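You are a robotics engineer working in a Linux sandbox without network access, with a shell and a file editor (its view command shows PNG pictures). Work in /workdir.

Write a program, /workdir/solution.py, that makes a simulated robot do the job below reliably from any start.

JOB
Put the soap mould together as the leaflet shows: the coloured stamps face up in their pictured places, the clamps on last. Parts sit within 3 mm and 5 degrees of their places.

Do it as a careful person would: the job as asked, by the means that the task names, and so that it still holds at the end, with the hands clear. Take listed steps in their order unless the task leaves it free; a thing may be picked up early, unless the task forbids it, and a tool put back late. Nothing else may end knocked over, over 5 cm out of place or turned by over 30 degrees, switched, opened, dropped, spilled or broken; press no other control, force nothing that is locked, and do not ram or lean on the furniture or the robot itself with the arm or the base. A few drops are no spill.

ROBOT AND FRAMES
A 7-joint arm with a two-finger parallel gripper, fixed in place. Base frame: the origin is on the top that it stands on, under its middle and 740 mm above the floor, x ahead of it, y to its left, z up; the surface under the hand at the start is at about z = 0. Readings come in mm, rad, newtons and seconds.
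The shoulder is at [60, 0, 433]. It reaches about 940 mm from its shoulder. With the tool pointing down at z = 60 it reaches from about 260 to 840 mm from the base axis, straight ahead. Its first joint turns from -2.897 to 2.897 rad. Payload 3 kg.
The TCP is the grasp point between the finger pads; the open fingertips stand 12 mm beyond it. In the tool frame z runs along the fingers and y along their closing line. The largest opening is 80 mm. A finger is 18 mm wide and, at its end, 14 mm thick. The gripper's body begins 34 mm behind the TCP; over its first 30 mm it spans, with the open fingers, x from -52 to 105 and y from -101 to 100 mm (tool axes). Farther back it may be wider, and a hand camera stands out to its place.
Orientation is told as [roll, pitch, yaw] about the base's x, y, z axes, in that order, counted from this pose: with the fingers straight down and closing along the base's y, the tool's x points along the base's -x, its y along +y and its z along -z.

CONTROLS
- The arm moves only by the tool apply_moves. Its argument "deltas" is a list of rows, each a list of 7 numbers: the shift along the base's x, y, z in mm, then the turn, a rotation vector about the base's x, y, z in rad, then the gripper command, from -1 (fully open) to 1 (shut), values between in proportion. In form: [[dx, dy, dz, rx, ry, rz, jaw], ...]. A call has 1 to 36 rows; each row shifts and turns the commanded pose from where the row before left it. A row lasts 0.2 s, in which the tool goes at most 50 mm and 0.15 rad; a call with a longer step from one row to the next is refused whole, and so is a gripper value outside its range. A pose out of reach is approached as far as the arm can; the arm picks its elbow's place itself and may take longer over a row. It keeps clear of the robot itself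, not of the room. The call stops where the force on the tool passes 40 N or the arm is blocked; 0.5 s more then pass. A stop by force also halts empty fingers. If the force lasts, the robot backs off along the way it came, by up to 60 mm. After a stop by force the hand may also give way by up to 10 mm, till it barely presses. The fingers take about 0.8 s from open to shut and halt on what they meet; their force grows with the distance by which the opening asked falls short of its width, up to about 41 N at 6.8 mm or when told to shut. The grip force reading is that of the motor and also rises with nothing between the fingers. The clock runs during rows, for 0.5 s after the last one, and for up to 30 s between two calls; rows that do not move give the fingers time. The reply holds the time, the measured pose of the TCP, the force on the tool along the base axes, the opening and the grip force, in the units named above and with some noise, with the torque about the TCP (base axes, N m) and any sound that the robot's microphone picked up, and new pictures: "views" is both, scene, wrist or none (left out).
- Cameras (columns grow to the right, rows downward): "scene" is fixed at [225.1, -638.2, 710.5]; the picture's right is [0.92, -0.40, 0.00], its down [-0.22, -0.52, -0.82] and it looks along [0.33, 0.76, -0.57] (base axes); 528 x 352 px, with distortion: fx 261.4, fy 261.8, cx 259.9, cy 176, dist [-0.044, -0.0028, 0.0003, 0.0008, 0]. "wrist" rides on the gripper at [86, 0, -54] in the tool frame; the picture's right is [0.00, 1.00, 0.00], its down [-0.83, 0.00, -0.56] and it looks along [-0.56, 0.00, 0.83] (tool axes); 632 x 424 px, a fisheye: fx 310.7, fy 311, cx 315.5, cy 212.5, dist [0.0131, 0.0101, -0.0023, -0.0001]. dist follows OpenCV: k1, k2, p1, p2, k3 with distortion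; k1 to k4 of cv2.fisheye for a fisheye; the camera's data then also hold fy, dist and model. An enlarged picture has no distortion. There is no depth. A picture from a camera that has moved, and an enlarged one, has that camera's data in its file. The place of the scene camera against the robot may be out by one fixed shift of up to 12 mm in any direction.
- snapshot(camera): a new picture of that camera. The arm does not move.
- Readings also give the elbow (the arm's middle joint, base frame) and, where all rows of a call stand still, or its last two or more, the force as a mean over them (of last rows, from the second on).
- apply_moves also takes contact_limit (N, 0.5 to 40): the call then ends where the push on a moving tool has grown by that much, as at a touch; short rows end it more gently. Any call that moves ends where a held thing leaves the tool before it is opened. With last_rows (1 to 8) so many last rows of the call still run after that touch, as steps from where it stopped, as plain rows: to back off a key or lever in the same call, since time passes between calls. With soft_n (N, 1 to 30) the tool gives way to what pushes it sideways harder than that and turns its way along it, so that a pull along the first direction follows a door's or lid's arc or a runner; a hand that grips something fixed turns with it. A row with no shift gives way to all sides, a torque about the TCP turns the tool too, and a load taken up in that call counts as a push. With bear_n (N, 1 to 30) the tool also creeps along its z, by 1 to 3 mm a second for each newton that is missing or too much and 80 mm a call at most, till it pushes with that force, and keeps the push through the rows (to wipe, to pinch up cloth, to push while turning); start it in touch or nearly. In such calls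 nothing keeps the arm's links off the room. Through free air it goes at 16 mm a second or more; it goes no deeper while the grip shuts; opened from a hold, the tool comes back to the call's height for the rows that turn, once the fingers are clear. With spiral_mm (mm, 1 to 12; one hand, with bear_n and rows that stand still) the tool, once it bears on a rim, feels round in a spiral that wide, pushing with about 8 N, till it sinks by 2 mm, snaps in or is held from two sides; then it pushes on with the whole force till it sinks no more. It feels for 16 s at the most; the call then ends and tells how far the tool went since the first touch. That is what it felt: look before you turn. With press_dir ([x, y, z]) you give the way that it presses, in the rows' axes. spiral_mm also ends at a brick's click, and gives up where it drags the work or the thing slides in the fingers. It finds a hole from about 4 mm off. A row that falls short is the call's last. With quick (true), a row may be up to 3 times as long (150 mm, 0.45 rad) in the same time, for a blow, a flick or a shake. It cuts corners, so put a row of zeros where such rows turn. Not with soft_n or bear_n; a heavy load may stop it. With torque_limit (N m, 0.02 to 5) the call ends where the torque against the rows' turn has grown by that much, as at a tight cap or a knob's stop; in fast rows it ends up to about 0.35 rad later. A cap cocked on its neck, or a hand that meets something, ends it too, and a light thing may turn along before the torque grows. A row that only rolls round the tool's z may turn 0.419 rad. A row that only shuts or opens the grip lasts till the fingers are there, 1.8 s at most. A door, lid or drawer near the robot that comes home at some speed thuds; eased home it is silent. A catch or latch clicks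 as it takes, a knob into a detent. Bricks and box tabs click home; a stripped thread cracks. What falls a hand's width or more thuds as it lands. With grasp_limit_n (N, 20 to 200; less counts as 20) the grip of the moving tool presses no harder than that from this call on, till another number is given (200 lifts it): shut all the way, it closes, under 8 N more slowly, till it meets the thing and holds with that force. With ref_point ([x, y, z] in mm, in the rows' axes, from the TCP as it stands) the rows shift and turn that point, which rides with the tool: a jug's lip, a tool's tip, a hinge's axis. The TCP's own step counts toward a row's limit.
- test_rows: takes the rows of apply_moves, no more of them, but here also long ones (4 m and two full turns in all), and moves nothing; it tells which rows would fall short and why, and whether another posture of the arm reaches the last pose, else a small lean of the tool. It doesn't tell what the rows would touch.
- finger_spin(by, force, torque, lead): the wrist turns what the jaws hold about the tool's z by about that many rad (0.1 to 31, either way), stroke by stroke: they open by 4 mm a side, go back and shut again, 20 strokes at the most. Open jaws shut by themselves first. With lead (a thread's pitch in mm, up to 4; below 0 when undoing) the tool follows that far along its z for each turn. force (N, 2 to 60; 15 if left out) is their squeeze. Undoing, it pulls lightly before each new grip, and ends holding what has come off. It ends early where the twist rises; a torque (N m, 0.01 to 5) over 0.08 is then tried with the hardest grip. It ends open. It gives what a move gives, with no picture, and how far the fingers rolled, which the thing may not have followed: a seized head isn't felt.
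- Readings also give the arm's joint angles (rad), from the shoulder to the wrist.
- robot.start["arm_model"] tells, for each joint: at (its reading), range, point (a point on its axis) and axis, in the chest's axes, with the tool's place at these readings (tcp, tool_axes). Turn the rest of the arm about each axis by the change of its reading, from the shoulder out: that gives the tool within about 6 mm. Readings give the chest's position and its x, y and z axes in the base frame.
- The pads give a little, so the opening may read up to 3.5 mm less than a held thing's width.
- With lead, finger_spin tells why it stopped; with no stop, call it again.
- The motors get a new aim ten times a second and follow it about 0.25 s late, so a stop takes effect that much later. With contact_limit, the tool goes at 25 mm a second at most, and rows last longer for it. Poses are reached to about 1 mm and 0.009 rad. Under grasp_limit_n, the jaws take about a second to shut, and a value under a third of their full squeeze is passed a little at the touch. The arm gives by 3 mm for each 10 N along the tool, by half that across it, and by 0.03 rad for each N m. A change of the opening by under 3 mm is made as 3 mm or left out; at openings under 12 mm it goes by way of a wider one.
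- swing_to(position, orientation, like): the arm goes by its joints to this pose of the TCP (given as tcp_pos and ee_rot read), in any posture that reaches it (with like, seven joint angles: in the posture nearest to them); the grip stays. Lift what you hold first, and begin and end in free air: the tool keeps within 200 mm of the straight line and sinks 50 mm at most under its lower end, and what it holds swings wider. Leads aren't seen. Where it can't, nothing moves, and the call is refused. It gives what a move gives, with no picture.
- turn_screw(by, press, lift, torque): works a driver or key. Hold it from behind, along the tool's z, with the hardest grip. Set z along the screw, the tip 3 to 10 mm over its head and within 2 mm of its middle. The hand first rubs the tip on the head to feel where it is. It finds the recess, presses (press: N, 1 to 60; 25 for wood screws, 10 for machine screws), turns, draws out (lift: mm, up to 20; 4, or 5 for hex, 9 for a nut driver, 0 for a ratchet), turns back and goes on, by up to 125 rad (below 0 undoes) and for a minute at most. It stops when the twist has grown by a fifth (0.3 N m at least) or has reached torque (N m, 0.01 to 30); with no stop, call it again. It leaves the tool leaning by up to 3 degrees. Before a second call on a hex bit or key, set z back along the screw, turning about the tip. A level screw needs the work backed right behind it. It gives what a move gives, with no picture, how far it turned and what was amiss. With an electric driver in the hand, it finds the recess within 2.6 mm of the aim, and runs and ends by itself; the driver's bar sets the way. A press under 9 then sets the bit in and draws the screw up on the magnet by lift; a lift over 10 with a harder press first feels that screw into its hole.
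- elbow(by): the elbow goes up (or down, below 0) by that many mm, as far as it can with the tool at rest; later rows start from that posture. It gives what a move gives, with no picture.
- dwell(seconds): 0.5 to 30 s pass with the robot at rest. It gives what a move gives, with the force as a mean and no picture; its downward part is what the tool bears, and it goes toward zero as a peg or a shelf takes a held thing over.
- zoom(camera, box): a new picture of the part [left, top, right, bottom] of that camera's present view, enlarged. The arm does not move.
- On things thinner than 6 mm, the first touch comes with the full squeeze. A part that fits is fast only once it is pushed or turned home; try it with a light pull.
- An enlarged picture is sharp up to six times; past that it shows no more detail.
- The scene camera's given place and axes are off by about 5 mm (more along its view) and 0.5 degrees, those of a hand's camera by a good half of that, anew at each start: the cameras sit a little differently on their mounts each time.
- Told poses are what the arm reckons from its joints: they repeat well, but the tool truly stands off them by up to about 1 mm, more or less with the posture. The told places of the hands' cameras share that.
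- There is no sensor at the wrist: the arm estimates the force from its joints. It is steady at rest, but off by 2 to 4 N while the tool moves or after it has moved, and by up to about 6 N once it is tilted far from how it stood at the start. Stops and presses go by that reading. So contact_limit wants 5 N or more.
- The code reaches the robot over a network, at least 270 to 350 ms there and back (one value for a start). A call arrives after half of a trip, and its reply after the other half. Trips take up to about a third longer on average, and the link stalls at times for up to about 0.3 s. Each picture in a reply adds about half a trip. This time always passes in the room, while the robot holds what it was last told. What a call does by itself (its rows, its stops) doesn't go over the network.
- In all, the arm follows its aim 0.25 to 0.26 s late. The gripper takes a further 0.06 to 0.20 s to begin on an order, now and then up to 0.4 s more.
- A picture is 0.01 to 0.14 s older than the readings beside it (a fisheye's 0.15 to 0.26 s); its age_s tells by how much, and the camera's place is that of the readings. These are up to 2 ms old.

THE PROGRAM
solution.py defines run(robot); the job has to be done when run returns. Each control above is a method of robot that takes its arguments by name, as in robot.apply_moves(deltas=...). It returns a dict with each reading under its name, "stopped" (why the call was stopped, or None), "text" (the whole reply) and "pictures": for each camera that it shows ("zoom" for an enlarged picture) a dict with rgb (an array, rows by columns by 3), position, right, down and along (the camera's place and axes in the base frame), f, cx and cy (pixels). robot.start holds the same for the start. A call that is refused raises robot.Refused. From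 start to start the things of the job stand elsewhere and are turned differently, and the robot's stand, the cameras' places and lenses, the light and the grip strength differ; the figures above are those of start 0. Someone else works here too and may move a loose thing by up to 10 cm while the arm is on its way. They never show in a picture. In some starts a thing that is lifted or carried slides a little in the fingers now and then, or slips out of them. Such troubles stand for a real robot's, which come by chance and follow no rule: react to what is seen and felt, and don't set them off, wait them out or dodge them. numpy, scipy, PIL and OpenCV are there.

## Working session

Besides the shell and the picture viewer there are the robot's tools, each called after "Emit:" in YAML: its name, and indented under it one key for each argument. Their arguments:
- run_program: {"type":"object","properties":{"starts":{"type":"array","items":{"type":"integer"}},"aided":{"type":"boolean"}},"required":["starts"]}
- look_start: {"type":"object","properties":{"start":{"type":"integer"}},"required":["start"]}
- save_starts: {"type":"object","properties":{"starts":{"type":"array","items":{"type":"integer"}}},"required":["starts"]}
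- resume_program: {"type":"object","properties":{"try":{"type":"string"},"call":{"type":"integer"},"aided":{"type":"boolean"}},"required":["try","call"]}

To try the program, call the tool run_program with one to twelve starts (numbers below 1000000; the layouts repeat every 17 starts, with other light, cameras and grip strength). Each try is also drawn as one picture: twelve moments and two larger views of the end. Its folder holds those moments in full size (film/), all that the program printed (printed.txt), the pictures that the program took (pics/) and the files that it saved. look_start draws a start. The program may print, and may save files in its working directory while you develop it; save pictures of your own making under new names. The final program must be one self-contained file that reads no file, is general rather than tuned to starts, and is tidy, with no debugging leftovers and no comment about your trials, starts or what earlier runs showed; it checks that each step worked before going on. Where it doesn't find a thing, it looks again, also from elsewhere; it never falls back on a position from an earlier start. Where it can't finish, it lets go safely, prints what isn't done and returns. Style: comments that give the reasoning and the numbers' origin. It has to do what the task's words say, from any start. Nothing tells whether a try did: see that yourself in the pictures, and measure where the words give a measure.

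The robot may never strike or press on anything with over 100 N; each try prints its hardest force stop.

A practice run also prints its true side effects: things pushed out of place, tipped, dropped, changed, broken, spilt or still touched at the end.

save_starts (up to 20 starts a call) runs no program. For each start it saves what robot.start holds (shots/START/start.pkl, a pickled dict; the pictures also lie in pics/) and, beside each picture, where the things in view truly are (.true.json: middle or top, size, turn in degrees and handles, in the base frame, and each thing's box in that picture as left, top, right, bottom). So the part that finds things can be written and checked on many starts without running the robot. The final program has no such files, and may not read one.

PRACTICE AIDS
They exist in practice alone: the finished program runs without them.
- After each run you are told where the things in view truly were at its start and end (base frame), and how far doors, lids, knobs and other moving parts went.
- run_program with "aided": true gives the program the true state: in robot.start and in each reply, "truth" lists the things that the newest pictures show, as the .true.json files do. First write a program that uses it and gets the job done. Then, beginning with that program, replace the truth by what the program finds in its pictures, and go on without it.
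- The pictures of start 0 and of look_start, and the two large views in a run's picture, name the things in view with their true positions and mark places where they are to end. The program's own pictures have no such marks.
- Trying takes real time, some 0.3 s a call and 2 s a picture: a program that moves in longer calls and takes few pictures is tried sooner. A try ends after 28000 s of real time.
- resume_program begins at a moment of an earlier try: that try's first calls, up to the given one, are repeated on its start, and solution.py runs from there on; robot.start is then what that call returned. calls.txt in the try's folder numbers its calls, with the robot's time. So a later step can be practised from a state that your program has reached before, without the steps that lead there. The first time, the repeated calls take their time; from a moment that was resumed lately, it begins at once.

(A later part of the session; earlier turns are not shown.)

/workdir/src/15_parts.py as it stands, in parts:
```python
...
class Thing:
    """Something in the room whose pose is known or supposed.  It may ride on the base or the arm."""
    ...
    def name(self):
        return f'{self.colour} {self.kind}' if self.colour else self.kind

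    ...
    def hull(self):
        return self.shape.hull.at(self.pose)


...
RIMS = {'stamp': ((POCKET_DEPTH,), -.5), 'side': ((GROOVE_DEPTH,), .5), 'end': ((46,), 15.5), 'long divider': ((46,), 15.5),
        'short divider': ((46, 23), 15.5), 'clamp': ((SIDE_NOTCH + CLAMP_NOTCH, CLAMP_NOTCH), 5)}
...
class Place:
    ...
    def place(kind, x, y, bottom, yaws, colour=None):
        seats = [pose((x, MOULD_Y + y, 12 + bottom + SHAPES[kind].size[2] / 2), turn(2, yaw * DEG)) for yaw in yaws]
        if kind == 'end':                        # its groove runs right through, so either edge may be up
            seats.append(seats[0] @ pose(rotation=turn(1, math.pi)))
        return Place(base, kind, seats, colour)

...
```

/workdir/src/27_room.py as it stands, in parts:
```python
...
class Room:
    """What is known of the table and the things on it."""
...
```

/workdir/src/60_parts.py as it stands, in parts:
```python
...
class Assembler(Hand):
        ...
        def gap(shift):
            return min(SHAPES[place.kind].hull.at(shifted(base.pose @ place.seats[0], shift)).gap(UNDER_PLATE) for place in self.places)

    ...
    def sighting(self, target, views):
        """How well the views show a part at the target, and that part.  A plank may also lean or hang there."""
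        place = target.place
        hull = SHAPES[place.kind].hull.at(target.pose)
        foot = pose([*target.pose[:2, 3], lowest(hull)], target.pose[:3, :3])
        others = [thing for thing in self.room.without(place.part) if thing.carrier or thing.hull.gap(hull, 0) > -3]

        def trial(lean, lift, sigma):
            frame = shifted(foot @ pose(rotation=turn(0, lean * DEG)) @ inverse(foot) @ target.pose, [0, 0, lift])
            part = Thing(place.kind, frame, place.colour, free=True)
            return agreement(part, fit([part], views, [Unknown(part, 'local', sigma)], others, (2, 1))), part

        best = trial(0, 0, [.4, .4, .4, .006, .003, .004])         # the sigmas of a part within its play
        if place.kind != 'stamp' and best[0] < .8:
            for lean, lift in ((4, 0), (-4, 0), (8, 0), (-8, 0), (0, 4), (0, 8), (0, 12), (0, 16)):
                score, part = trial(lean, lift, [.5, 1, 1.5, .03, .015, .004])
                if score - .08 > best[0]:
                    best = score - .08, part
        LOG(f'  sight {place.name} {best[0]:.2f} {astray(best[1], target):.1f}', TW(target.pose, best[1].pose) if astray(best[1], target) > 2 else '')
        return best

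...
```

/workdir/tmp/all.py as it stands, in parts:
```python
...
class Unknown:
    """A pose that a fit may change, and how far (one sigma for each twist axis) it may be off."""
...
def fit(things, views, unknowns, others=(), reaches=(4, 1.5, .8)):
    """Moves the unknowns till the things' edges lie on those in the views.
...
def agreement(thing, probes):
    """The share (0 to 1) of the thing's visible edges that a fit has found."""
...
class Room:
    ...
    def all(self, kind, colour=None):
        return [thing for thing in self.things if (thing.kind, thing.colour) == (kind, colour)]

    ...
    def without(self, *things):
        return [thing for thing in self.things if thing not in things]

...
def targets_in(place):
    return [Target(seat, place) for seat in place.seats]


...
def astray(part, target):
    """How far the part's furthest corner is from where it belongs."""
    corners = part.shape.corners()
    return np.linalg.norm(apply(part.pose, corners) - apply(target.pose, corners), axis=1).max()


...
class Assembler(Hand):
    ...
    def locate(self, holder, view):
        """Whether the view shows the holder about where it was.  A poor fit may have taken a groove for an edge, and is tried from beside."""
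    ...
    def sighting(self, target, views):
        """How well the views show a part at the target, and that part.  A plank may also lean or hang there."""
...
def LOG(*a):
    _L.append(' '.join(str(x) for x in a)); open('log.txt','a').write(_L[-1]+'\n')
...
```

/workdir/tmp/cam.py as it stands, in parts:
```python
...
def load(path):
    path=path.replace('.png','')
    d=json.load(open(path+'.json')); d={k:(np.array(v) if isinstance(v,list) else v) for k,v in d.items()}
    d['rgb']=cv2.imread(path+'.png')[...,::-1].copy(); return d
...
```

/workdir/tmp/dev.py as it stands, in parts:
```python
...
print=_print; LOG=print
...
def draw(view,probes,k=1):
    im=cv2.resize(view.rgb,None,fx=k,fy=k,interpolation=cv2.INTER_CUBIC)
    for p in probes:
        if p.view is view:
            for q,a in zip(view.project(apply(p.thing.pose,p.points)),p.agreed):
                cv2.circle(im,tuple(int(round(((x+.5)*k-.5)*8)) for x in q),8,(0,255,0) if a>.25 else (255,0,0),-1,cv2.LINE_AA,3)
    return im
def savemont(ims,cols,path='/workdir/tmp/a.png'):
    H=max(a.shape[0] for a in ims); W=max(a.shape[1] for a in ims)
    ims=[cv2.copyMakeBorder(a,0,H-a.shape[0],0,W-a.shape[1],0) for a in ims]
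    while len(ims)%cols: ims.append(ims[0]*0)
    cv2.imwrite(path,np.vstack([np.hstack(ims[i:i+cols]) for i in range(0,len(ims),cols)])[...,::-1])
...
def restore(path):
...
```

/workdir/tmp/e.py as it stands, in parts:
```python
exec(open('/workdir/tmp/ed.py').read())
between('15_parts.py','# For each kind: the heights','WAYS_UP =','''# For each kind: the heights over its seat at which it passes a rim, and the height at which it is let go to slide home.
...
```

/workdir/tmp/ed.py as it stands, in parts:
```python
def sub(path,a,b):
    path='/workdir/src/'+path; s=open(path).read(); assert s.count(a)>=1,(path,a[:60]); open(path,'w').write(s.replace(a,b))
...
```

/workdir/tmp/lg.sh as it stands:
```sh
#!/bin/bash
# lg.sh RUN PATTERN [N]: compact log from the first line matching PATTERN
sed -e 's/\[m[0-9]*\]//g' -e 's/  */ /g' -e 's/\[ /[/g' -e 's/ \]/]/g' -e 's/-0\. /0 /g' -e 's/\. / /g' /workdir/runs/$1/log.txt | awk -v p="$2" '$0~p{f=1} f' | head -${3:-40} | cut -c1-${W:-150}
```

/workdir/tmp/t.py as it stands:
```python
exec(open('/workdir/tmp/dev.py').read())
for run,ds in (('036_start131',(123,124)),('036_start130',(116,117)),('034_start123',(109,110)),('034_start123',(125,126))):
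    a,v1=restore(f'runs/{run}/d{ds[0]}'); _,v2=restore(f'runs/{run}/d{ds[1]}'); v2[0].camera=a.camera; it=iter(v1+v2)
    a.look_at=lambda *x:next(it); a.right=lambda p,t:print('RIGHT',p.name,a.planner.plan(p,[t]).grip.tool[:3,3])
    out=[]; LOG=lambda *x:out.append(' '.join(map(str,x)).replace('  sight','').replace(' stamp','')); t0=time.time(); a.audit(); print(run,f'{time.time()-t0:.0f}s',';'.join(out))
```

```bash
cd /workdir && tail -n +71 tmp/dev.py; cat tmp/ed.py; cat > tmp/t2.py <<'E'
exec(open('/workdir/tmp/dev.py').read())
ims=[]
for run,ds in (('036_start131',(123,124)),('034_start123',(125,126))):
    for d in ds:
        a,v=restore(f'runs/{run}/d{d}')
        a.locate(a.base,v[0])
        seated=[p.part for p in a.places if p.part]
        pr=fit([a.base]+seated,v,[Unknown(t,'local',[.3,.3,.15,.004,.001,.003]) for t in seated],a.room.without(a.base,*seated),(2,1))
        print(run,d,[(t.name[:6],round(float(agreement(t,pr)),2),sum(p.count for p in pr if p.thing is t)) for t in seated])
        ims.append(draw(v[0],pr,1.5))
savemont(ims,2)
E
python3 tmp/t2.py
```

```text
    for o in out:
        v=View(o,cam); v.screen=(finger_boxes(80).grown(3)+HAND_BODY).at(v.told@inverse(CT)); vs.append(v)
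    return vs,tr,st
def tri(obs):
    from scipy.optimize import least_squares
    r=least_squares(lambda p:np.concatenate([v.project(p)-np.array(q) for v,q in obs]),[200,0,50]); return r.x,abs(r.fun).max()
def truth_things(tr):
    out=[]
    for t in tr:
        nm=t['name']; T=pose(t['centre'],turn(2,t['yaw']*DEG)); col=None
        if 'stamp' in nm: k='stamp'; col=nm.split()[0]; T[2,3]=5.5; T=T@pose((0,0,0),turn(2,90*DEG))
        elif 'base' in nm: k='base'
        elif 'rest' in nm: k='long rest' if t['size'][1]>200 else 'short rest'
        elif 'leaflet' in nm:
            if 'leaflet' not in SHAPES: continue
            k='leaflet'; T=pose(t['centre'][:2]+[0],T[:3,:3])@pose((0,-96.5,0))@LEAFLET_LEAN
        elif nm in('long divider','short divider'): k=nm
        else: k=nm.split()[-1]
        if k not in SHAPES: continue
        if t.get('tilt',0)>45 and k!='stamp': T=T@pose((0,0,0),turn(0,90*DEG))
        if not any(o.kind==k and np.linalg.norm(o.pose[:3,3]-T[:3,3])<8 for o in out): out.append(Thing(k,T,col))
    return out
def restore(path):
    import types
    s=pickle.load(open(path if path.endswith('.pkl') else path+'.pkl','rb')); a=Assembler.__new__(Assembler)
    a.camera=Camera(); a.camera.offset=s['offset']; a.camera.table=s['table']; a.room=Room(); a.room.outline=s['outline']; a.room.walls=Boxes(**s['walls'])
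    a.arm=types.SimpleNamespace(pose=s['pose'],aim=s['pose'],width=s['width'],joints=s['joints'],model=Kinematics(s['start']))
    a.planner=Planner(a.arm.model,a.room,s['mount']); a.held=None; a.way=None; a.clues=[]; a.tag=s['tag']
    T=a.room.things=[Thing(k,p,c) for k,c,p,_ in s['things']]; a.base=(a.room.all('base') or [None])[0]
    a.places=[p for st in leaflet_steps(a.base) for p in st]
    for t,(_,_,_,c) in zip(T,s['things']):
        if c: t.ride(a.base if c=='base' else a.arm)
        if c=='arm': a.held=t
    for p,i in zip(a.places,s['places']): p.part=T[i] if i>=0 else None; p.tried=p.part and min(targets_in(p),key=lambda t:astray(p.part,t))
    a.grip=None
    if s['grip']: a.grip=Grip.__new__(Grip); vars(a.grip).update(s['grip'])
    return a,[View({**l,'rgb':cv2.imdecode(l['rgb'],1)},a.camera,Boxes(**b)) for l,b in s['views']]
SAVE=DUMP=TRUE=lambda *a,**k:None
def sub(path,a,b):
    path='/workdir/src/'+path; s=open(path).read(); assert s.count(a)>=1,(path,a[:60]); open(path,'w').write(s.replace(a,b))
def between(path,a,b,new):
    "replaces from the start of a up to (not including) b; b=None means to the end"
    path='/workdir/src/'+path; s=open(path).read(); i=s.index(a); j=len(s) if b is None else s.index(b,i+1); open(path,'w').write(s[:i]+new+s[j:])
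  locate 0.56 0 0 [ 0.18 -1.1  -0.37 -0.09 -0.07  0.34]
036_start131 123 [('pink s', 0.53, 24), ('orange', 0.66, 18), ('yellow', 0.56, 18), ('green ', 0.67, 21), ('purple', 0.88, 18), ('blue s', 0.59, 24), ('side', 0.69, 75), ('side', 0.39, 76), ('end', 0.58, 55), ('end', 0.87, 55), ('long d', 0.95, 40), ('short ', 0.93, 36), ('short ', 0.83, 37)]
  locate 0.56 0 0 [ 0.06 -1.18 -0.66 -0.16 -0.    0.26]
036_start131 124 [('pink s', 0.63, 21), ('orange', 0.61, 18), ('yellow', 0.66, 18), ('green ', 0.48, 21), ('purple', 0.88, 18), ('blue s', 0.83, 18), ('side', 0.74, 76), ('side', 0.34, 64), ('end', 0.77, 54), ('end', 0.87, 54), ('long d', 0.95, 40), ('short ', 0.94, 36), ('short ', 0.94, 36)]
  locate 0.62 0 0 [ 0.85 -0.8  -1.22 -0.   -0.12 -0.05]
034_start123 125 [('pink s', 0.67, 18), ('orange', 0.77, 18), ('yellow', 0.68, 12), ('green ', 0.64, 24), ('purple', 0.9, 15), ('blue s', 0.67, 12), ('side', 0.69, 62), ('side', 0.73, 62), ('end', 0.63, 55), ('end', 0.82, 54), ('long d', 0.94, 41), ('short ', 0.93, 36), ('short ', 0.94, 36), ('clamp', 0.71, 56), ('clamp', 0.76, 73)]
  locate 0.62 0 0 [ 0.71 -0.97 -0.96  0.04 -0.06 -0.18]
034_start123 126 [('pink s', 0.75, 18), ('orange', 0.65, 18), ('yellow', 0.71, 18), ('green ', 0.41, 24), ('purple', 0.87, 18), ('blue s', 0.75, 18), ('side', 0.73, 65), ('side', 0.67, 57), ('end', 0.78, 55), ('end', 0.81, 55), ('long d', 0.95, 40), ('short ', 0.94, 36), ('short ', 0.94, 36), ('clamp', 0.53, 63), ('clamp', 0.78, 73)]
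```

View /workdir/tmp/a.png

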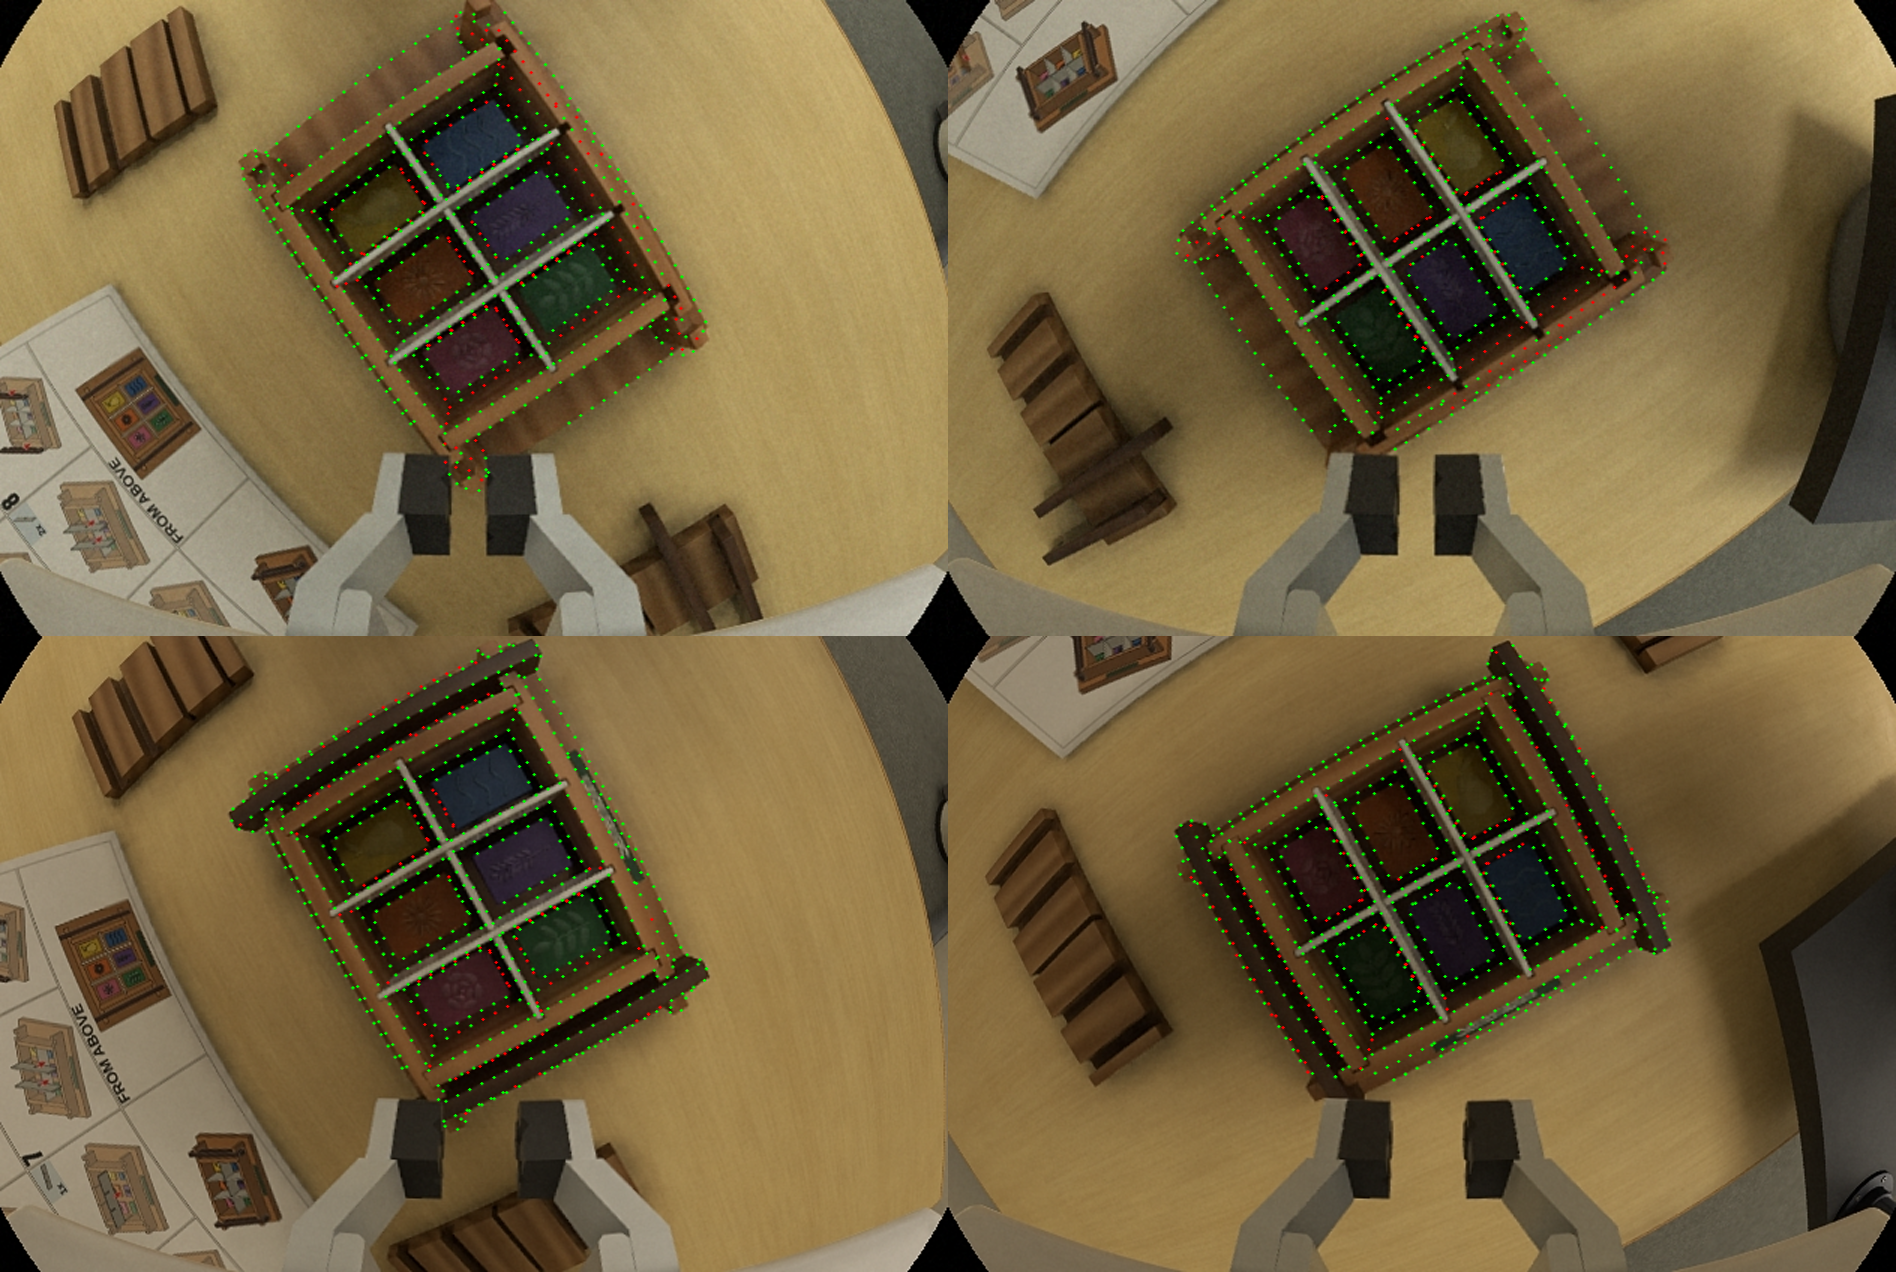

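```bash
cd /workdir && python3 tmp/t.py 2>&1 | cut -c1-900; grep -n "audit" runs/036_start127/log.txt | head -3; python3 - <<'E'
import pickle,glob
for run in ('036_start127','036_start128','036_start129','036_start122','034_start121'):
    L=[]
    for i in range(1,200):
        try: s=pickle.load(open(f'/workdir/runs/{run}/d{i}.pkl','rb'))
        except Exception as e: continue
        if s['tag']=='audit': L.append(i)
    print(run,L)
E
```

```text
RIGHT side [-8.96  0.   20.38]
036_start131 1s   locate 0.56 0 0 [ 0.18 -1.1  -0.37 -0.09 -0.07  0.34];  locate 0.58 0 0 [-0.1  -0.11 -0.24 -0.07  0.07 -0.09]; pink 0.51 0.4 ; orange 0.63 0.3 ; yellow 0.48 0.3 ; green 0.61 0.6 ; purple 0.85 0.5 ; blue 0.72 0.4 ; side 0.68 1.4 ; side 0.54 8.0 [-0.27 -3.89  1.3   7.84 -0.66  0.2 ]; end 0.66 0.5 ; end 0.78 0.7 ; long divider 0.95 0.7 ; short divider 0.93 0.4 ; short divider 0.80 0.7 
RIGHT side [-127.89    0.      3.  ]
036_start130 3s   locate 0.45 -6 0 [ 0.7   1.16  0.09 -0.29 -0.11 -0.03];  locate 0.48 -6 0 [-0.13  0.04  0.07  0.02  0.04 -0.11]; pink 0.37 0.7 ; orange 0.49 0.3 ; yellow 0.30 0.3 ; green 0.46 0.5 ; purple 0.49 0.7 ; blue 0.39 0.3 ; side 0.55 7.9 [ 0.39 -3.71  0.13  7.52 -0.76  0.19]; side 0.59 0.7 ; end 0.66 0.8 ; end 0.67 0.8 ; long divider 0.94 1.1 ; short divider 0.83 0.6 ; short divider 0.87 0.7 
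034_start123 1s   locate 0.62 0 0 [ 0.6  -1.06 -0.95 -0.03 -0.09 -0.04];  locate 0.62 0 0 [ 0.15  0.04 -0.14  0.03  0.01 -0.02]; pink 0.53 0.3 ; orange 0.66 0.4 ; yellow 0.46 0.3 ; green 0.54 0.4 ; purple 0.78 0.5 ; blue 0.53 0.5 ; side 0.70 1.3 ; side 0.67 1.3 ; end 0.75 0.7 ; end 0.78 2.6 [ 0.16 -0.98 -2.38  0.18  0.01  0.01]; long divider 0.95 0.7 ; short divider 0.93 0.1 ; short divider 0.94 0.5 
034_start123 1s   locate 0.62 0 0 [ 0.85 -0.8  -1.22 -0.   -0.12 -0.05];  locate 0.62 0 0 [-0.13 -0.17  0.26  0.05  0.06 -0.13]; pink 0.56 0.2 ; orange 0.72 0.5 ; yellow 0.50 0.2 ; green 0.52 0.3 ; purple 0.85 0.5 ; blue 0.57 0.5 ; side 0.73 1.5 ; side 0.68 1.3 ; end 0.76 0.7 ; end 0.81 0.6 ; long divider 0.94 0.7 ; short divider 0.93 0.1 ; short divider 0.94 0.2 ; clamp 0.69 1.4 ; clamp 0.78 1.0 
56:[m16]  audit pink s 0.86/0.75 orange 0.85/0.67 yellow 0.87/0.69
117:[m32]  audit pink s 0.86/0.75 orange 0.85/0.67 yellow 0.87/0.61 green  0.89/0.89 purple 0.84/0.89 blue s 0.91/0.91
154:[m44]  audit pink s 0.86/0.69 orange 0.85/0.68 yellow 0.87/0.65 green  0.90/0.89 purple 0.90/0.90 blue s 0.92/0.92 side 0.80/0.65 side 0.75/0.71
036_start127 [20, 21, 43, 44, 57, 58, 73, 74, 82, 83, 100, 101, 116, 117]
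036_start128 [33, 34, 56, 57, 73, 74, 89, 90, 98, 99, 116, 117, 132, 133]
036_start129 [24, 25, 48, 49, 62, 63, 78, 79, 87, 88, 108, 109, 127, 128]
036_start122 [30, 31, 56, 57, 70, 71, 94, 95, 103, 104, 121, 122, 137, 138]
034_start121 [26, 27, 49, 50, 63, 64, 81, 82, 91, 92, 109, 110, 125, 126]
```

```bash
cd /workdir && cat > tmp/t3.py <<'E'
exec(open('/workdir/tmp/dev.py').read())
import collections
A={'036_start127':[20, 43, 57, 73, 82, 100, 116],'036_start128':[33,56,73,89,98,116,132],'036_start129':[24,48,62,78,87,108,127],'036_start122':[30,56,70,94,103,121,137],'034_start121':[26,49,63,81,91,109,125]}
for run in ('036_start130','036_start131','034_start119','034_start124','034_start125'):
    L=[]
    for i in range(1,200):
        try: s=pickle.load(open(f'/workdir/runs/{run}/d{i}.pkl','rb'))
        except Exception as e: continue
        if s['tag']=='audit': L.append(i)
    A[run]=L[::2][:7 if '034' in run else 5]
pickle.dump(A,open('tmp/audits.pkl','wb'))
R=collections.defaultdict(list); LOG=lambda *x:None
for run,ds in A.items():
    for k,d in enumerate(ds):
        a,v1=restore(f'runs/{run}/d{d}'); _,v2=restore(f'runs/{run}/d{d+1}'); v2[0].camera=a.camera; views=v1+v2
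        ok=[a.locate(a.base,v) for v in views]
        mould=[a.base]+[p.part for p in a.places if p.part]
        fit(mould, views, [Unknown(view, 'error', [.7, .7, .7, .002, .002, .002]) for view in views], a.room.without(*mould), (2, 1))
        nxt=next((p.kind for p in a.places if not p.part),None)
        for p in a.places:
            if p.part or p.kind==nxt:
                t=p.tried or targets_in(p)[0]; s,part=a.sighting(t,views)
                R[p.kind,bool(p.part),k if p.kind=='stamp' else 0].append((s,astray(part,t)))
        if not all(ok): print('locate',run,d,ok)
for k in sorted(R):
    x=np.array(R[k]); print(k,len(x),'score',np.percentile(x[:,0],[0,5,50,95,100]),'astray',np.percentile(x[:,1],[50,95,100]))
E
python3 tmp/t3.py
```

```text
Traceback (most recent call last):
  File "/workdir/tmp/t3.py", line 15, in <module>
    a,v1=restore(f'runs/{run}/d{d}'); _,v2=restore(f'runs/{run}/d{d+1}'); v2[0].camera=a.camera; views=v1+v2
         ~~~~~~~^^^^^^^^^^^^^^^^^^^^
  File "<string>", line 104, in restore
  File "<string>", line 104, in <lambda>
  File "/workdir/tmp/all.py", line 1744, in astray
    return np.linalg.norm(apply(part.pose, corners) - apply(target.pose, corners), axis=1).max()
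                                                            ^^^^^^^^^^^
  File "/workdir/tmp/all.py", line 1359, in pose
    return self.place.holder.pose @ self.seat if self.place else self.seat
           ^^^^^^^^^^^^^^^^^^^^^^
AttributeError: 'NoneType' object has no attribute 'pose'
```

```bash
cd /workdir && python3 - <<'E'
import pickle
A=pickle.load(open('tmp/audits.pkl','rb'))
for run,ds in A.items():
    for d in ds:
        for e in (d,d+1):
            s=pickle.load(open(f'/workdir/runs/{run}/d{e}.pkl','rb'))
            if s['tag']!='audit' or not any(t[0]=='base' for t in s['things']): print(run,e,s['tag'],[t[0] for t in s['things']][:4])
E
```

```text
036_start127 20 audit ['leaflet', 'side', 'side', 'end']
036_start127 21 audit ['leaflet', 'side', 'side', 'end']
036_start127 43 audit ['leaflet', 'side', 'side', 'end']
036_start127 44 audit ['leaflet', 'side', 'side', 'end']
036_start127 57 audit ['leaflet', 'end', 'end', 'short rest']
036_start127 58 audit ['leaflet', 'end', 'end', 'short rest']
036_start127 73 audit ['leaflet', 'short rest', 'long divider', 'short divider']
036_start127 74 audit ['leaflet', 'short rest', 'long divider', 'short divider']
036_start127 82 audit ['leaflet', 'short rest', 'short divider', 'short divider']
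036_start127 83 audit ['leaflet', 'short rest', 'short divider', 'short divider']
036_start128 33 audit ['leaflet', 'end', 'end', 'long rest']
036_start128 34 audit ['leaflet', 'end', 'end', 'long rest']
036_start128 56 audit ['leaflet', 'end', 'end', 'long rest']
036_start128 57 audit ['leaflet', 'end', 'end', 'long rest']
036_start128 73 audit ['leaflet', 'end', 'end', 'long rest']
036_start128 74 audit ['leaflet', 'end', 'end', 'long rest']
036_start129 24 audit ['leaflet', 'side', 'side', 'end']
036_start129 25 audit ['leaflet', 'side', 'side', 'end']
036_start129 48 audit ['leaflet', 'side', 'side', 'end']
036_start129 49 audit ['leaflet', 'side', 'side', 'end']
036_start129 62 audit ['leaflet', 'end', 'long rest', 'short rest']
036_start129 63 audit ['leaflet', 'end', 'long rest', 'short rest']
036_start122 70 audit ['leaflet', 'end', 'long rest', 'short rest']
036_start122 71 audit ['leaflet', 'end', 'long rest', 'short rest']
036_start122 94 audit ['leaflet', 'long rest', 'short rest', 'short divider']
036_start122 95 audit ['leaflet', 'long rest', 'short rest', 'short divider']
036_start122 103 audit ['leaflet', 'long rest', 'short rest', 'short divider']
036_start122 104 audit ['leaflet', 'long rest', 'short rest', 'short divider']
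034_start121 49 audit ['leaflet', 'side', 'side', 'end']
034_start121 50 audit ['leaflet', 'side', 'side', 'end']
034_start121 63 audit ['leaflet', 'end', 'end', 'short divider']
034_start121 64 audit ['leaflet', 'end', 'end', 'short divider']
036_start130 59 audit ['leaflet', 'side', 'side', 'end']
036_start130 60 audit ['leaflet', 'side', 'side', 'end']
036_start130 73 audit ['leaflet', 'end', 'long rest', 'long divider']
036_start130 74 audit ['leaflet', 'end', 'long rest', 'long divider']
036_start130 89 audit ['leaflet', 'long rest', 'long divider', 'clamp']
036_start130 90 audit ['leaflet', 'long rest', 'long divider', 'clamp']
036_start131 38 audit ['leaflet', 'side', 'end', 'side']
036_start131 39 audit ['leaflet', 'side', 'end', 'side']
036_start131 80 audit ['leaflet', 'end', 'short divider', 'long divider']
036_start131 81 audit ['leaflet', 'end', 'short divider', 'long divider']
034_start119 72 audit ['leaflet', 'end', 'end', 'long rest']
034_start119 73 audit ['leaflet', 'end', 'end', 'long rest']
034_start119 88 audit ['leaflet', 'long rest', 'long divider', 'clamp']
034_start119 89 audit ['leaflet', 'long rest', 'long divider', 'clamp']
034_start124 20 audit ['leaflet', 'side', 'side', 'end']
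034_start124 21 audit ['leaflet', 'side', 'side', 'end']
034_start124 65 audit ['leaflet', 'end', 'end', 'short divider']
034_start124 66 audit ['leaflet', 'end', 'end', 'short divider']
034_start125 23 audit ['leaflet', 'side', 'end', 'end']
034_start125 24 audit ['leaflet', 'side', 'end', 'end']
034_start125 49 audit ['leaflet', 'side', 'end', 'end']
034_start125 50 audit ['leaflet', 'side', 'end', 'end']
034_start125 63 audit ['leaflet', 'end', 'end', 'short rest']
034_start125 64 audit ['leaflet', 'end', 'end', 'short rest']
```

```bash
cd /workdir && cat src/27_room.py; grep -h "gone" runs/036*/log.txt runs/034*/log.txt | sed 's/.*gone//' | awk '{print $1,$2}' | sed 's/\[.*//' | sort | uniq -c
```

```text
# ---------------------------------------------------------------- the room

STAMP_COLOURS = ('pink', 'orange', 'yellow', 'green', 'purple', 'blue')
# All that is on the table, in the order of the search: large and tall things first, since they hide the others.
# The kinds of one family look alike.
FAMILIES = ([(('leaflet',), None), (('base',), None), (('side', 'side', 'end', 'end'), None),
             (('long rest', 'short rest'), None), (('long divider', 'short divider', 'short divider'), None),
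             (('clamp', 'clamp'), None)] + [(('stamp',), colour) for colour in STAMP_COLOURS])
COUNT = {kind: kinds.count(kind) for kinds, _ in FAMILIES for kind in kinds}
HALF_TURNS = [np.eye(3)] + [turn(axis, math.pi) for axis in range(3)]
# A true thing shows over half of its edges and a mean colour gain over 0.4; shadows and clutter show under 0.3 of the edges.
LEAST_EDGES, LEAST_GAIN = .36, .25
LEAST_MATCH = 27       # what a third of a stamp's top gives; less is glare, or a corner of something


def best_sketches(points, sketches, count):
    """Those that show the points largest."""
    def worth(sketch):
        _, distance, visible = sketch.find(apply(inverse(sketch.frame), points))
        return (visible / distance ** 2).sum()

    return sorted(filter(worth, sketches), key=worth, reverse=True)[:count]


def alike(thing, other):
    """Whether two supposed things fill the same room, to within 3 mm."""
    corners, others = (apply(one.pose, one.shape.corners()) for one in (thing, other))
    return np.linalg.norm(corners[:, None] - others, axis=2).min(1).max() < 3


def turn_to_cuts(thing, views, others):
    """A silhouette is the same any way round; its notches and grooves, or its label, tell how a thing lies."""
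    blockers = boxes_of(others)

    def label(frame, view):
        points = apply(frame, [(x, (LABEL[2] + LABEL[3]) / 2, 12) for x in range(LABEL[0], LABEL[1], 4)])
        return -likenesses(sample(view.log, view.project(points)), view.camera.table)['wood'].mean()

    def cuts(frame, view):
        triples, normals = thing.shape.openings
        triples, normals = apply(frame, triples), normals @ frame[:3, :3].T
        to_eye = view.eye - triples[:, 0]
        seen = view.shows((triples + normals[:, None]).reshape(-1, 3), blockers).reshape(-1, 3).all(1)
        weight = seen * np.maximum((unit(to_eye) * normals).sum(1) - .15, 0) * view.lens['f'] / np.linalg.norm(to_eye, axis=1)
        # An opening differs from the face on both of its sides; wood figure does so by under 0.15.
        values = sample(view.log, view.project(triples))
        contrast = np.linalg.norm(values[:, 1:] - values[:, :1], axis=2).min(1)
        return weight @ (np.minimum(contrast, .6) - .15)

    frames = [thing.pose @ pose(rotation=half) for half in (HALF_TURNS if thing.kind in RIMS else HALF_TURNS[::3])]
    scores = [sum((label if thing.kind == 'base' else cuts)(frame, view) for view in views) for frame in frames]
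    thing.pose = frames[np.argmax(scores)]
    return np.array(scores)


def calibrate(base, views, others):
    """Finds how the camera truly sits, from views of the base with the hand turned in different ways.

    The mount is off by several mm, more than the base's edges lie apart.  So the base is first
    found in each view by itself, and the mount that makes those places agree starts the joint fit.
    """
    camera, corners, sightings = views[0].camera, base.shape.corners(), []
    for view in views:
        trials = [Thing('base', nudged(base.pose, [x, y, 0, 0, 0, 0])) for x, y in ((0, 0), (6, 6), (-6, 6), (6, -6), (-6, -6))]
        scores = [agreement(trial, fit([trial], [view], [Unknown(trial, 'local', [8, 8, 8, .01, .01, .01])], others, (10, 5, 2.5, 1.2)))
                  for trial in trials]
        sightings.append((view.told, apply(inverse(view.frame) @ trials[np.argmax(scores)].pose, corners)))
    mount_sigma = np.array([3, 3, 4, .007, .007, .007])
    x0, y0, yaw0 = *base.pose[:2, 3], yaw_of(base.pose)

    def poses(values):
        x, y, yaw = values[6:]
        return nudged(np.eye(4), values[:6] * mount_sigma), pose((x0 + x, y0 + y, 12), turn(2, yaw0 + yaw * DEG))

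    def misses(values):
        mount, place = poses(values)
        return np.r_[np.ravel([apply(told @ mount, seen) - apply(place, corners) for told, seen in sightings]), values[:6]]

    mount = Unknown(camera, 'offset', mount_sigma)
    camera.offset, base.pose = poses(least_squares(misses, np.zeros(9), loss='soft_l1').x)
    place = Unknown(base, 'local', [10, 10, .05, .0005, .0005, .02])
    errors = [Unknown(view, 'error', [.3, .3, .3, .0007, .0007, .0007]) for view in views]
    return agreement(base, fit([base], views, [mount, place] + errors, others, (2, 1.2, .8)))


class Room:
    """What is known of the table and the things on it."""

    def __init__(self):
        self.things = []
        self.outline = SHOULDER[:2] + 1100 * np.array([[-1, -1], [1, -1], [1, 1], [-1, 1]])
        self.walls = Boxes()
        self.forgotten = []                      # a thing is often found again as it was
        self.random = np.random.default_rng(0)

    def all(self, kind, colour=None):
        return [thing for thing in self.things if (thing.kind, thing.colour) == (kind, colour)]

    def loose(self, kind, colour=None):
        return [thing for thing in self.all(kind, colour) if thing.carrier is None]

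    def without(self, *things):
        return [thing for thing in self.things if thing not in things]

    def lacks(self, kinds, colour):
        return any(len(self.all(kind, colour)) < COUNT[kind] for kind in kinds)

    def sketch(self, views):
        sketches = [Sketch(view) for view in views]
        for sketch in sketches:
            sketch.draw(self.outline, self.things)
        return sketches

    def find_table(self, views):
        sketches = self.sketch(views)
        lattice = Lattice(sketches, self.outline.min(0), self.outline.max(0), [0])
        top, spots = lattice.mean([sketch.like['table'] for sketch in sketches], .05)[..., 0] > .4, lattice.points[:, :, 0, :2]
        count, labels = cv2.connectedComponents(cv2.morphologyEx(np.uint8(top), cv2.MORPH_OPEN, np.ones((5, 5))))
        near = np.linalg.norm(spots - SHOULDER[:2], axis=-1) < 450
        ours = 1 + np.bincount(labels[near], minlength=count + 1)[1:].argmax()
        # Its far corners are out of sight, but it is a rectangle.
        self.outline = cv2.convexHull(cv2.boxPoints(cv2.minAreaRect(spots[labels == ours])))[:, 0].astype(float)
        # Any edge that is too far off for the robot to stand at may have a wall just behind it.
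        for a, b in zip(self.outline, np.roll(self.outline, -1, 0)):
            frame = pose([*(a + b) / 2, 0], turn(2, math.atan2(*(b - a)[::-1])))
            if apply(inverse(frame), SHOULDER)[1] > 450:
                reach = np.linalg.norm(b - a) / 2
                self.walls += Boxes.spanning((-reach, reach, -200, -15, -100, 1500)).at(frame)

    def review(self, views):
        """Fits the loose things that the views show well, and returns those that they contradict."""
        sketches, gone = self.sketch(views), []
        for thing in [thing for thing in self.things if thing.carrier is None and thing.kind not in ('base', 'leaflet')]:
            owned = [(sketch.owner == id(thing)) & (sketch.depth < 450) for sketch in sketches]
            area = sum(((sketch.depth[part] / sketch.FOCUS) ** 2).sum() for sketch, part in zip(sketches, owned))
            if area > .4 * thing.shape.size.prod() / thing.shape.size.min():
                colour = np.concatenate([sketch.agreed[part] for sketch, part in zip(sketches, owned)]).mean()
                if colour < .35 or refine(thing, views, self.without(thing), (7, 3.5, 1.5)) < LEAST_EDGES:
                    gone.append(thing)
        return gone

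    def scan(self, views, middle, reach, families=FAMILIES, focus=np.inf):
        """Adds the missing things that the views show within reach of a point; those within the focus come first."""
        sketches = self.sketch(views)
        lattice = Lattice(sketches, np.maximum(middle[:2] - reach, self.outline.min(0)),
                          np.minimum(middle[:2] + reach, self.outline.max(0)))
        spots = lattice.points[:, :, 0, :2]
        nearness = 1 / (1 + ((spots - middle[:2]) ** 2).sum(-1) / focus ** 2)
        for kinds, colour in families:
            untried, size = inside(self.outline, spots) > 5, SHAPES[kinds[0]].size
            for _ in range(len(kinds) + 4):
                if not self.lacks(kinds, colour):
                    break
                gains = {sketch: sketch.gain(colour or MATERIAL_OF[kinds[0]]) for sketch in sketches}
                volume = lattice.mean([gain.mean(1) for gain in gains.values()], .3)
                worth = untried * cv2.GaussianBlur(np.maximum(volume.max(2), 0), (0, 0), np.median(size) / 4 / lattice.PITCH)
                worth *= (worth > .08) * nearness
                if not worth.any():
                    break
                distance = np.linalg.norm(spots - spots[np.unravel_index(worth.argmax(), worth.shape)], axis=-1)
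                volume *= (distance < size.max() / 3 + 10)[..., None]
                seeds = lattice.points[volume > .6 * volume.max()]
                chosen = best_sketches(seeds, sketches, 6)
                thing = self._identify(kinds, colour, seeds, chosen, [gains[sketch] for sketch in chosen])
                if thing and self._admit(thing):
                    for sketch in sketches:
                        sketch.draw(self.outline, self.things)
                else:
                    untried &= distance > size.max() / 3 + 10

    def _suggestions(self, kind, spot):
        """Poses near the spot with a part standing in the middle of a rest's slot: either may point to the other."""
        for other in self.things:
            if np.linalg.norm(other.pose[:2, 3] - spot) < 220:
                part, rest = (other.kind, kind) if kind in SLOTS else (kind, other.kind)
                size, level = SHAPES[part].size, pose((*other.pose[:2, 3], 0), turn(2, yaw_of(other.pose)))
                for y in [y for y, thickness in SLOTS[rest] if thickness == size[1]] if REST_OF.get(part) == rest else ():
                    if kind == part:
                        yield level @ pose((0, y, SLOT_FLOOR + size[2] / 2))
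                    else:
                        yield from (level @ pose(rotation=half) @ pose((0, -y, 10)) for half in HALF_TURNS[::3])

    def _identify(self, kinds, colour, seeds, sketches, gains):
        """The thing that explains the seeds best, by its silhouette and then by its edges, or None."""
        def silhouette(thing):
            return np.ravel(silhouette_gain(thing.shape, thing.pose[None, :3, :3], thing.pose[None, :3, 3], sketches, gains))

        # Things mostly lie level, and often stand in the slots; the other poses have to do better to be believed.
        trials = [(1.1, Thing(kind, frame)) for kind in sorted(set(kinds)) for frame in self._suggestions(kind, seeds[:, :2].mean(0))]
        trials += [(1.05, Thing(thing.kind, thing.pose, colour, thing.free)) for thing in self.forgotten
                   if thing.kind in kinds and thing.colour == colour]
        trials += [(1 - .06 * aloft - .05 * aslant, Thing(kind, frame, colour, bool(aloft)))
                   for kind in sorted(set(kinds)) for frame, aloft, aslant in hunt(kind, seeds, sketches, gains, self.random)]
        matches = np.array([trust * match(*silhouette(thing)) for trust, thing in trials])
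        tried, best = [], (0, None, None)
        for k in np.argsort(-matches):
            trust, thing = trials[k]
            if matches[k] < max(.8 * matches.max(), LEAST_MATCH) or any(alike(thing, other) for other in tried):
                continue
            tried.append(Thing(thing.kind, thing.pose, colour))
            views = [sketch.view for sketch in best_sketches(apply(thing.pose, thing.shape.corners()), sketches, 3)]
            doubt = max(4, thing.shape.size.max() / 40)
            edges = refine(thing, views, self.things, (2 * doubt, doubt, doubt / 2, doubt / 4))
            gain, area = silhouette(thing)
            thing.score, worth = trust * edges * gain / (area + 1), trust * edges * match(gain, area)
            if len(self.all(thing.kind, colour)) >= COUNT[thing.kind]:
                worth *= .85                     # there are enough of this kind already
            VERBOSE > 1 and LOG('    ', thing.name, trust, f'{matches[k]:.0f} {match(gain, area):.0f} {gain / (area + 1):.2f} e {edges:.2f}', thing.pose[:3, 3], thing.pose[2, :3])
            if edges > LEAST_EDGES and gain > LEAST_GAIN * area and worth > best[0] and thing.hull.gap(ROBOT, 0) > -3:
                best = worth, thing, views
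        _, thing, views = best
        VERBOSE and LOG('  ?', kinds[0], seeds.mean(0).round(), len(seeds), f'{matches.max():.0f}', thing and (thing.name, thing.pose[:3, 3].round(), round(float(thing.score), 2)))
        if thing and thing.kind not in ('stamp', 'leaflet'):
            turn_to_cuts(thing, views, self.things)
            refine(thing, views, self.things, (2, 1))
        return thing

    def _admit(self, thing):
        """Takes the thing in, if it is better borne out than the loose ones that it overlaps or that have its name."""
        rivals = [other for other in self.things if thing.boxes.gap(other.boxes, 0) < -4]
        namesakes = [other for other in self.all(thing.kind, thing.colour) if other not in rivals]
        if len(namesakes) >= COUNT[thing.kind]:
            rivals.append(min(namesakes, key=lambda other: other.score))
        if any(other.score >= thing.score for other in rivals):
            return False
        self.things = self.without(*rivals) + [thing]
        return True
      3 end 
      4 long divider
      9 short divider
      2 short rest
      1 side 
```

```bash
cd /workdir && python3 - <<'E'
import pickle
for run in ('036_start127','036_start122'):
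  o=[]
  for e in range(1,140):
    try: s=pickle.load(open(f'/workdir/runs/{run}/d{e}.pkl','rb'))
    except: break
    o.append(f"{e}{s['tag'][:2]}{'' if any(t[0]=='base' for t in s['things']) else '!'}")
  print(' '.join(o))
E
grep -n "room.things\b.*=\|\.things =" src/*.py | cut -c1-170; W=150 tmp/lg.sh 036_start127 . 16
```

```text
1su 2ex 3ne 4he 5he 6he 7co 8ex! 9ne 10he 11he 12he 13co 14ex! 15ne 16he 17he 18he 19co 20au! 21au! 22ex! 23ne 24he 25he 26he 27co 28ex! 29ne 30he 31ex 32ne 33he 34he 35he 36co 37ex! 38ne 39he 40he 41he 42co 43au! 44au! 45ex! 46ne 47he 48he 49he 50co 51ex! 52ne 53he 54he 55he 56co 57au! 58au! 59ex! 60ne! 61he! 62he! 63he! 64he! 65co! 66ex! 67ne! 68he! 69he! 70he! 71he! 72co! 73au! 74au! 75ex! 76ne! 77he! 78he! 79he! 80he! 81co! 82au! 83au! 84ex! 85ne! 86he! 87he! 88he! 89he! 90he! 91co! 92ex! 93ne 94he 95he 96he 97he 98he 99co 100au 101au 102ex 103ne 104he 105he 106he 107he 108co 109ex 110ne 111he 112he 113he 114he 115co 116au 117au
1su 2ex 3ne 4he 5he 6ex 7ne 8he 9he 10he 11co 12ex 13ne 14he 15ex 16ne 17he 18he 19he 20co 21ex 22ne 23he 24ex 25ne 26he 27he 28he 29co 30au 31au 32ex 33ne 34he 35he 36he 37co 38ex 39ne 40he 41ex 42ne 43he 44he 45he 46co 47ex 48ne 49he 50ex 51ne 52he 53he 54he 55co 56au 57au 58ex 59ne 60he 61he 62he 63co 64ex! 65ne 66he 67he 68he 69co 70au! 71au! 72ex! 73ne! 74he! 75he! 76he! 77he! 78co! 79ex! 80ne! 81he! 82ex! 83ex! 84ex! 85ne! 86he! 87ex! 88ne! 89he! 90he! 91he! 92he! 93co! 94au! 95au! 96ex! 97ne! 98he! 99he! 100he! 101he! 102co! 103au! 104au! 105ex! 106ne 107he 108he 109he 110he 111he 112co 113ex 114ne 115he 116he 117he 118he 119he 120co 121au 122au 123ex 124ne 125he 126he 127he 128he 129co 130ex 131ne 132he 133he 134he 135he 136co 137au 138au
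src/27_room.py:90:        self.things = []
src/27_room.py:226:        self.things = self.without(*rivals) + [thing]
src/40_plan.py:244:                 for rest in self.room.things for y, thickness in SLOTS.get(rest.kind, ()) if thickness == size[1]
src/50_work.py:110:        self.room.things, self.room.forgotten = self.room.without(part), self.room.forgotten[-5:] + [part]
src/60_parts.py:38:        room.things = []
src/60_parts.py:54:        room.things = room.without(*room.all('base'))
src/60_parts.py:59:        room.things = [base]
src/60_parts.py:294:        room.things = [thing for thing in things if thing is not base and thing.carrier is not base]
src/60_parts.py:298:        room.things = things
src/60_parts.py:408:            self.room.things = self.room.without(part)
src/60_parts.py:463:        self.room.things = self.room.without(part) + [part]
src/60_parts.py:487:            room.things = [thing for thing in room.without(place.part) if thing.carrier or thing.hull.gap(part.hull, 0) > -3] + [part]
src/95_debug.py:22:    T=a.room.things; _D[0]+=1
cal 0.61 [342.4 -59.2 12.] [0.4 0 6.7 0.3 0 0.2]
[d1] lacks ['long rest']
pink stamp t=54
[d2] inspect 0.70 [176.8 -505 4.9] up [0 0 1.] [0.4 -0.4 0 0 -0.1 0.1]
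 true-est [-0.5 -1.2 1.1] tilt 0 est 0.1
 plan 3.9 seat [0 0 11.5] lean 0 bite 6
[d3] near 0.83 [-0.1 -1.5 0.3 -0.1 0 0.]
 width 54.9
[d4] held 0.83 [-0.6 -0.1 0.7 0.3 0 -0.1]
 true-est [-0.4 1 -0.] tilt 0 est 0.3
 locate 0.66 0 0 [-0.4 0 0.3 0 -0.1 -0.]
[d5] held 0.86 [0.7 -0.3 -0.1 -1.1 0.1 -0.1]
 true-est [-0.9 1.3 -0.] tilt 0 est 0.9
 try (0.8, 0, 0) base 0.73 above 10.4/inf beside 0.2 [0.1 0 10.2 -0.7 0.1 -0.2] None [-1.1 -0.5 -2.]
[d6] held 0.84 [-0.1 0.3 -0.1 0.1 0.1 0.]
 true-est [-0.2 0.7 -0.5] tilt 1 est 0.2
```

```bash
cd /workdir
python3 - <<'E'
exec(open('/workdir/tmp/ed.py').read())
sub('27_room.py','''    def lacks(self, kinds, colour):''','''    def parts_in(self, hull):
        """The loose parts that are supposed to be in this space."""
        return [thing for thing in self.things if thing.kind in RIMS and not thing.carrier and thing.hull.gap(hull, 0) < -3]

    def lacks(self, kinds, colour):''')
sub('60_parts.py','''        others = [thing for thing in self.room.without(place.part) if thing.carrier or thing.hull.gap(hull, 0) > -3]
''','''        others = self.room.without(place.part, *self.room.parts_in(hull))
''')
sub('60_parts.py','''            room.things = [thing for thing in room.without(place.part) if thing.carrier or thing.hull.gap(part.hull, 0) > -3] + [part]
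''','''            room.things = room.without(place.part, *room.parts_in(part.hull)) + [part]
''')
s=open('/workdir/tmp/dev.py').read()
s=s.replace("""    T=a.room.things=[Thing(k,p,c) for k,c,p,_ in s['things']]; a.base""","""    T=a.room.things=[Thing(k,p,c) for k,c,p,_ in s['things']]
    if not a.room.all('base') and s['tag']!='survey':
        head,n=path.replace('.pkl','').rsplit('/d',1)
        for e in range(int(n),0,-1):
            b=[t for t in pickle.load(open(f'{head}/d{e}.pkl','rb'))['things'] if t[0]=='base']
            if b: T.append(Thing('base',b[0][2])); break
    a.base""")
open('/workdir/tmp/dev.py','w').write(s)
E
python3 tmp/t3.py
```

```text
('clamp', False, 0) 16 score [0.08 0.11 0.17 0.25 0.28] astray [3.35 4.55 4.71]
('clamp', True, 0) 16 score [0.63 0.64 0.74 0.88 0.91] astray [0.88 1.3  1.52]
('end', False, 0) 20 score [0.12 0.13 0.22 0.31 0.32] astray [3.9  7.31 7.5 ]
('end', True, 0) 72 score [0.65 0.7  0.76 0.81 0.86] astray [0.63 4.75 6.04]
('long divider', False, 0) 10 score [0.28 0.28 0.32 0.36 0.37] astray [16.09 16.35 16.36]
('long divider', True, 0) 26 score [0.8  0.81 0.94 0.95 0.95] astray [0.63 1.28 1.34]
('short divider', False, 0) 20 score [0.23 0.25 0.3  0.4  0.41] astray [14.1 17.5 17.6]
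('short divider', True, 0) 32 score [0.81 0.83 0.92 0.94 0.95] astray [0.25 0.66 8.02]
('side', False, 0) 20 score [0.22 0.23 0.26 0.32 0.44] astray [ 0.9   8.12 12.01]
('side', True, 0) 92 score [0.61 0.64 0.7  0.75 0.78] astray [0.55 0.92 3.72]
('stamp', False, 0) 30 score [0.1  0.15 0.29 0.38 0.4 ] astray [0.59 0.81 0.82]
('stamp', True, 0) 30 score [0.64 0.69 0.79 0.88 0.89] astray [0.43 0.69 0.73]
('stamp', True, 1) 60 score [0.43 0.52 0.87 0.91 0.91] astray [0.39 0.76 0.94]
('stamp', True, 2) 60 score [0.42 0.55 0.86 0.91 0.92] astray [0.39 0.68 0.73]
('stamp', True, 3) 60 score [0.42 0.54 0.86 0.91 0.91] astray [0.44 0.74 0.8 ]
('stamp', True, 4) 60 score [0.42 0.5  0.85 0.91 0.93] astray [0.44 0.78 0.88]
('stamp', True, 5) 48 score [0.39 0.45 0.73 0.89 0.89] astray [0.45 0.85 0.87]
('stamp', True, 6) 48 score [0.38 0.5  0.74 0.89 0.9 ] astray [0.42 0.79 0.88]
```

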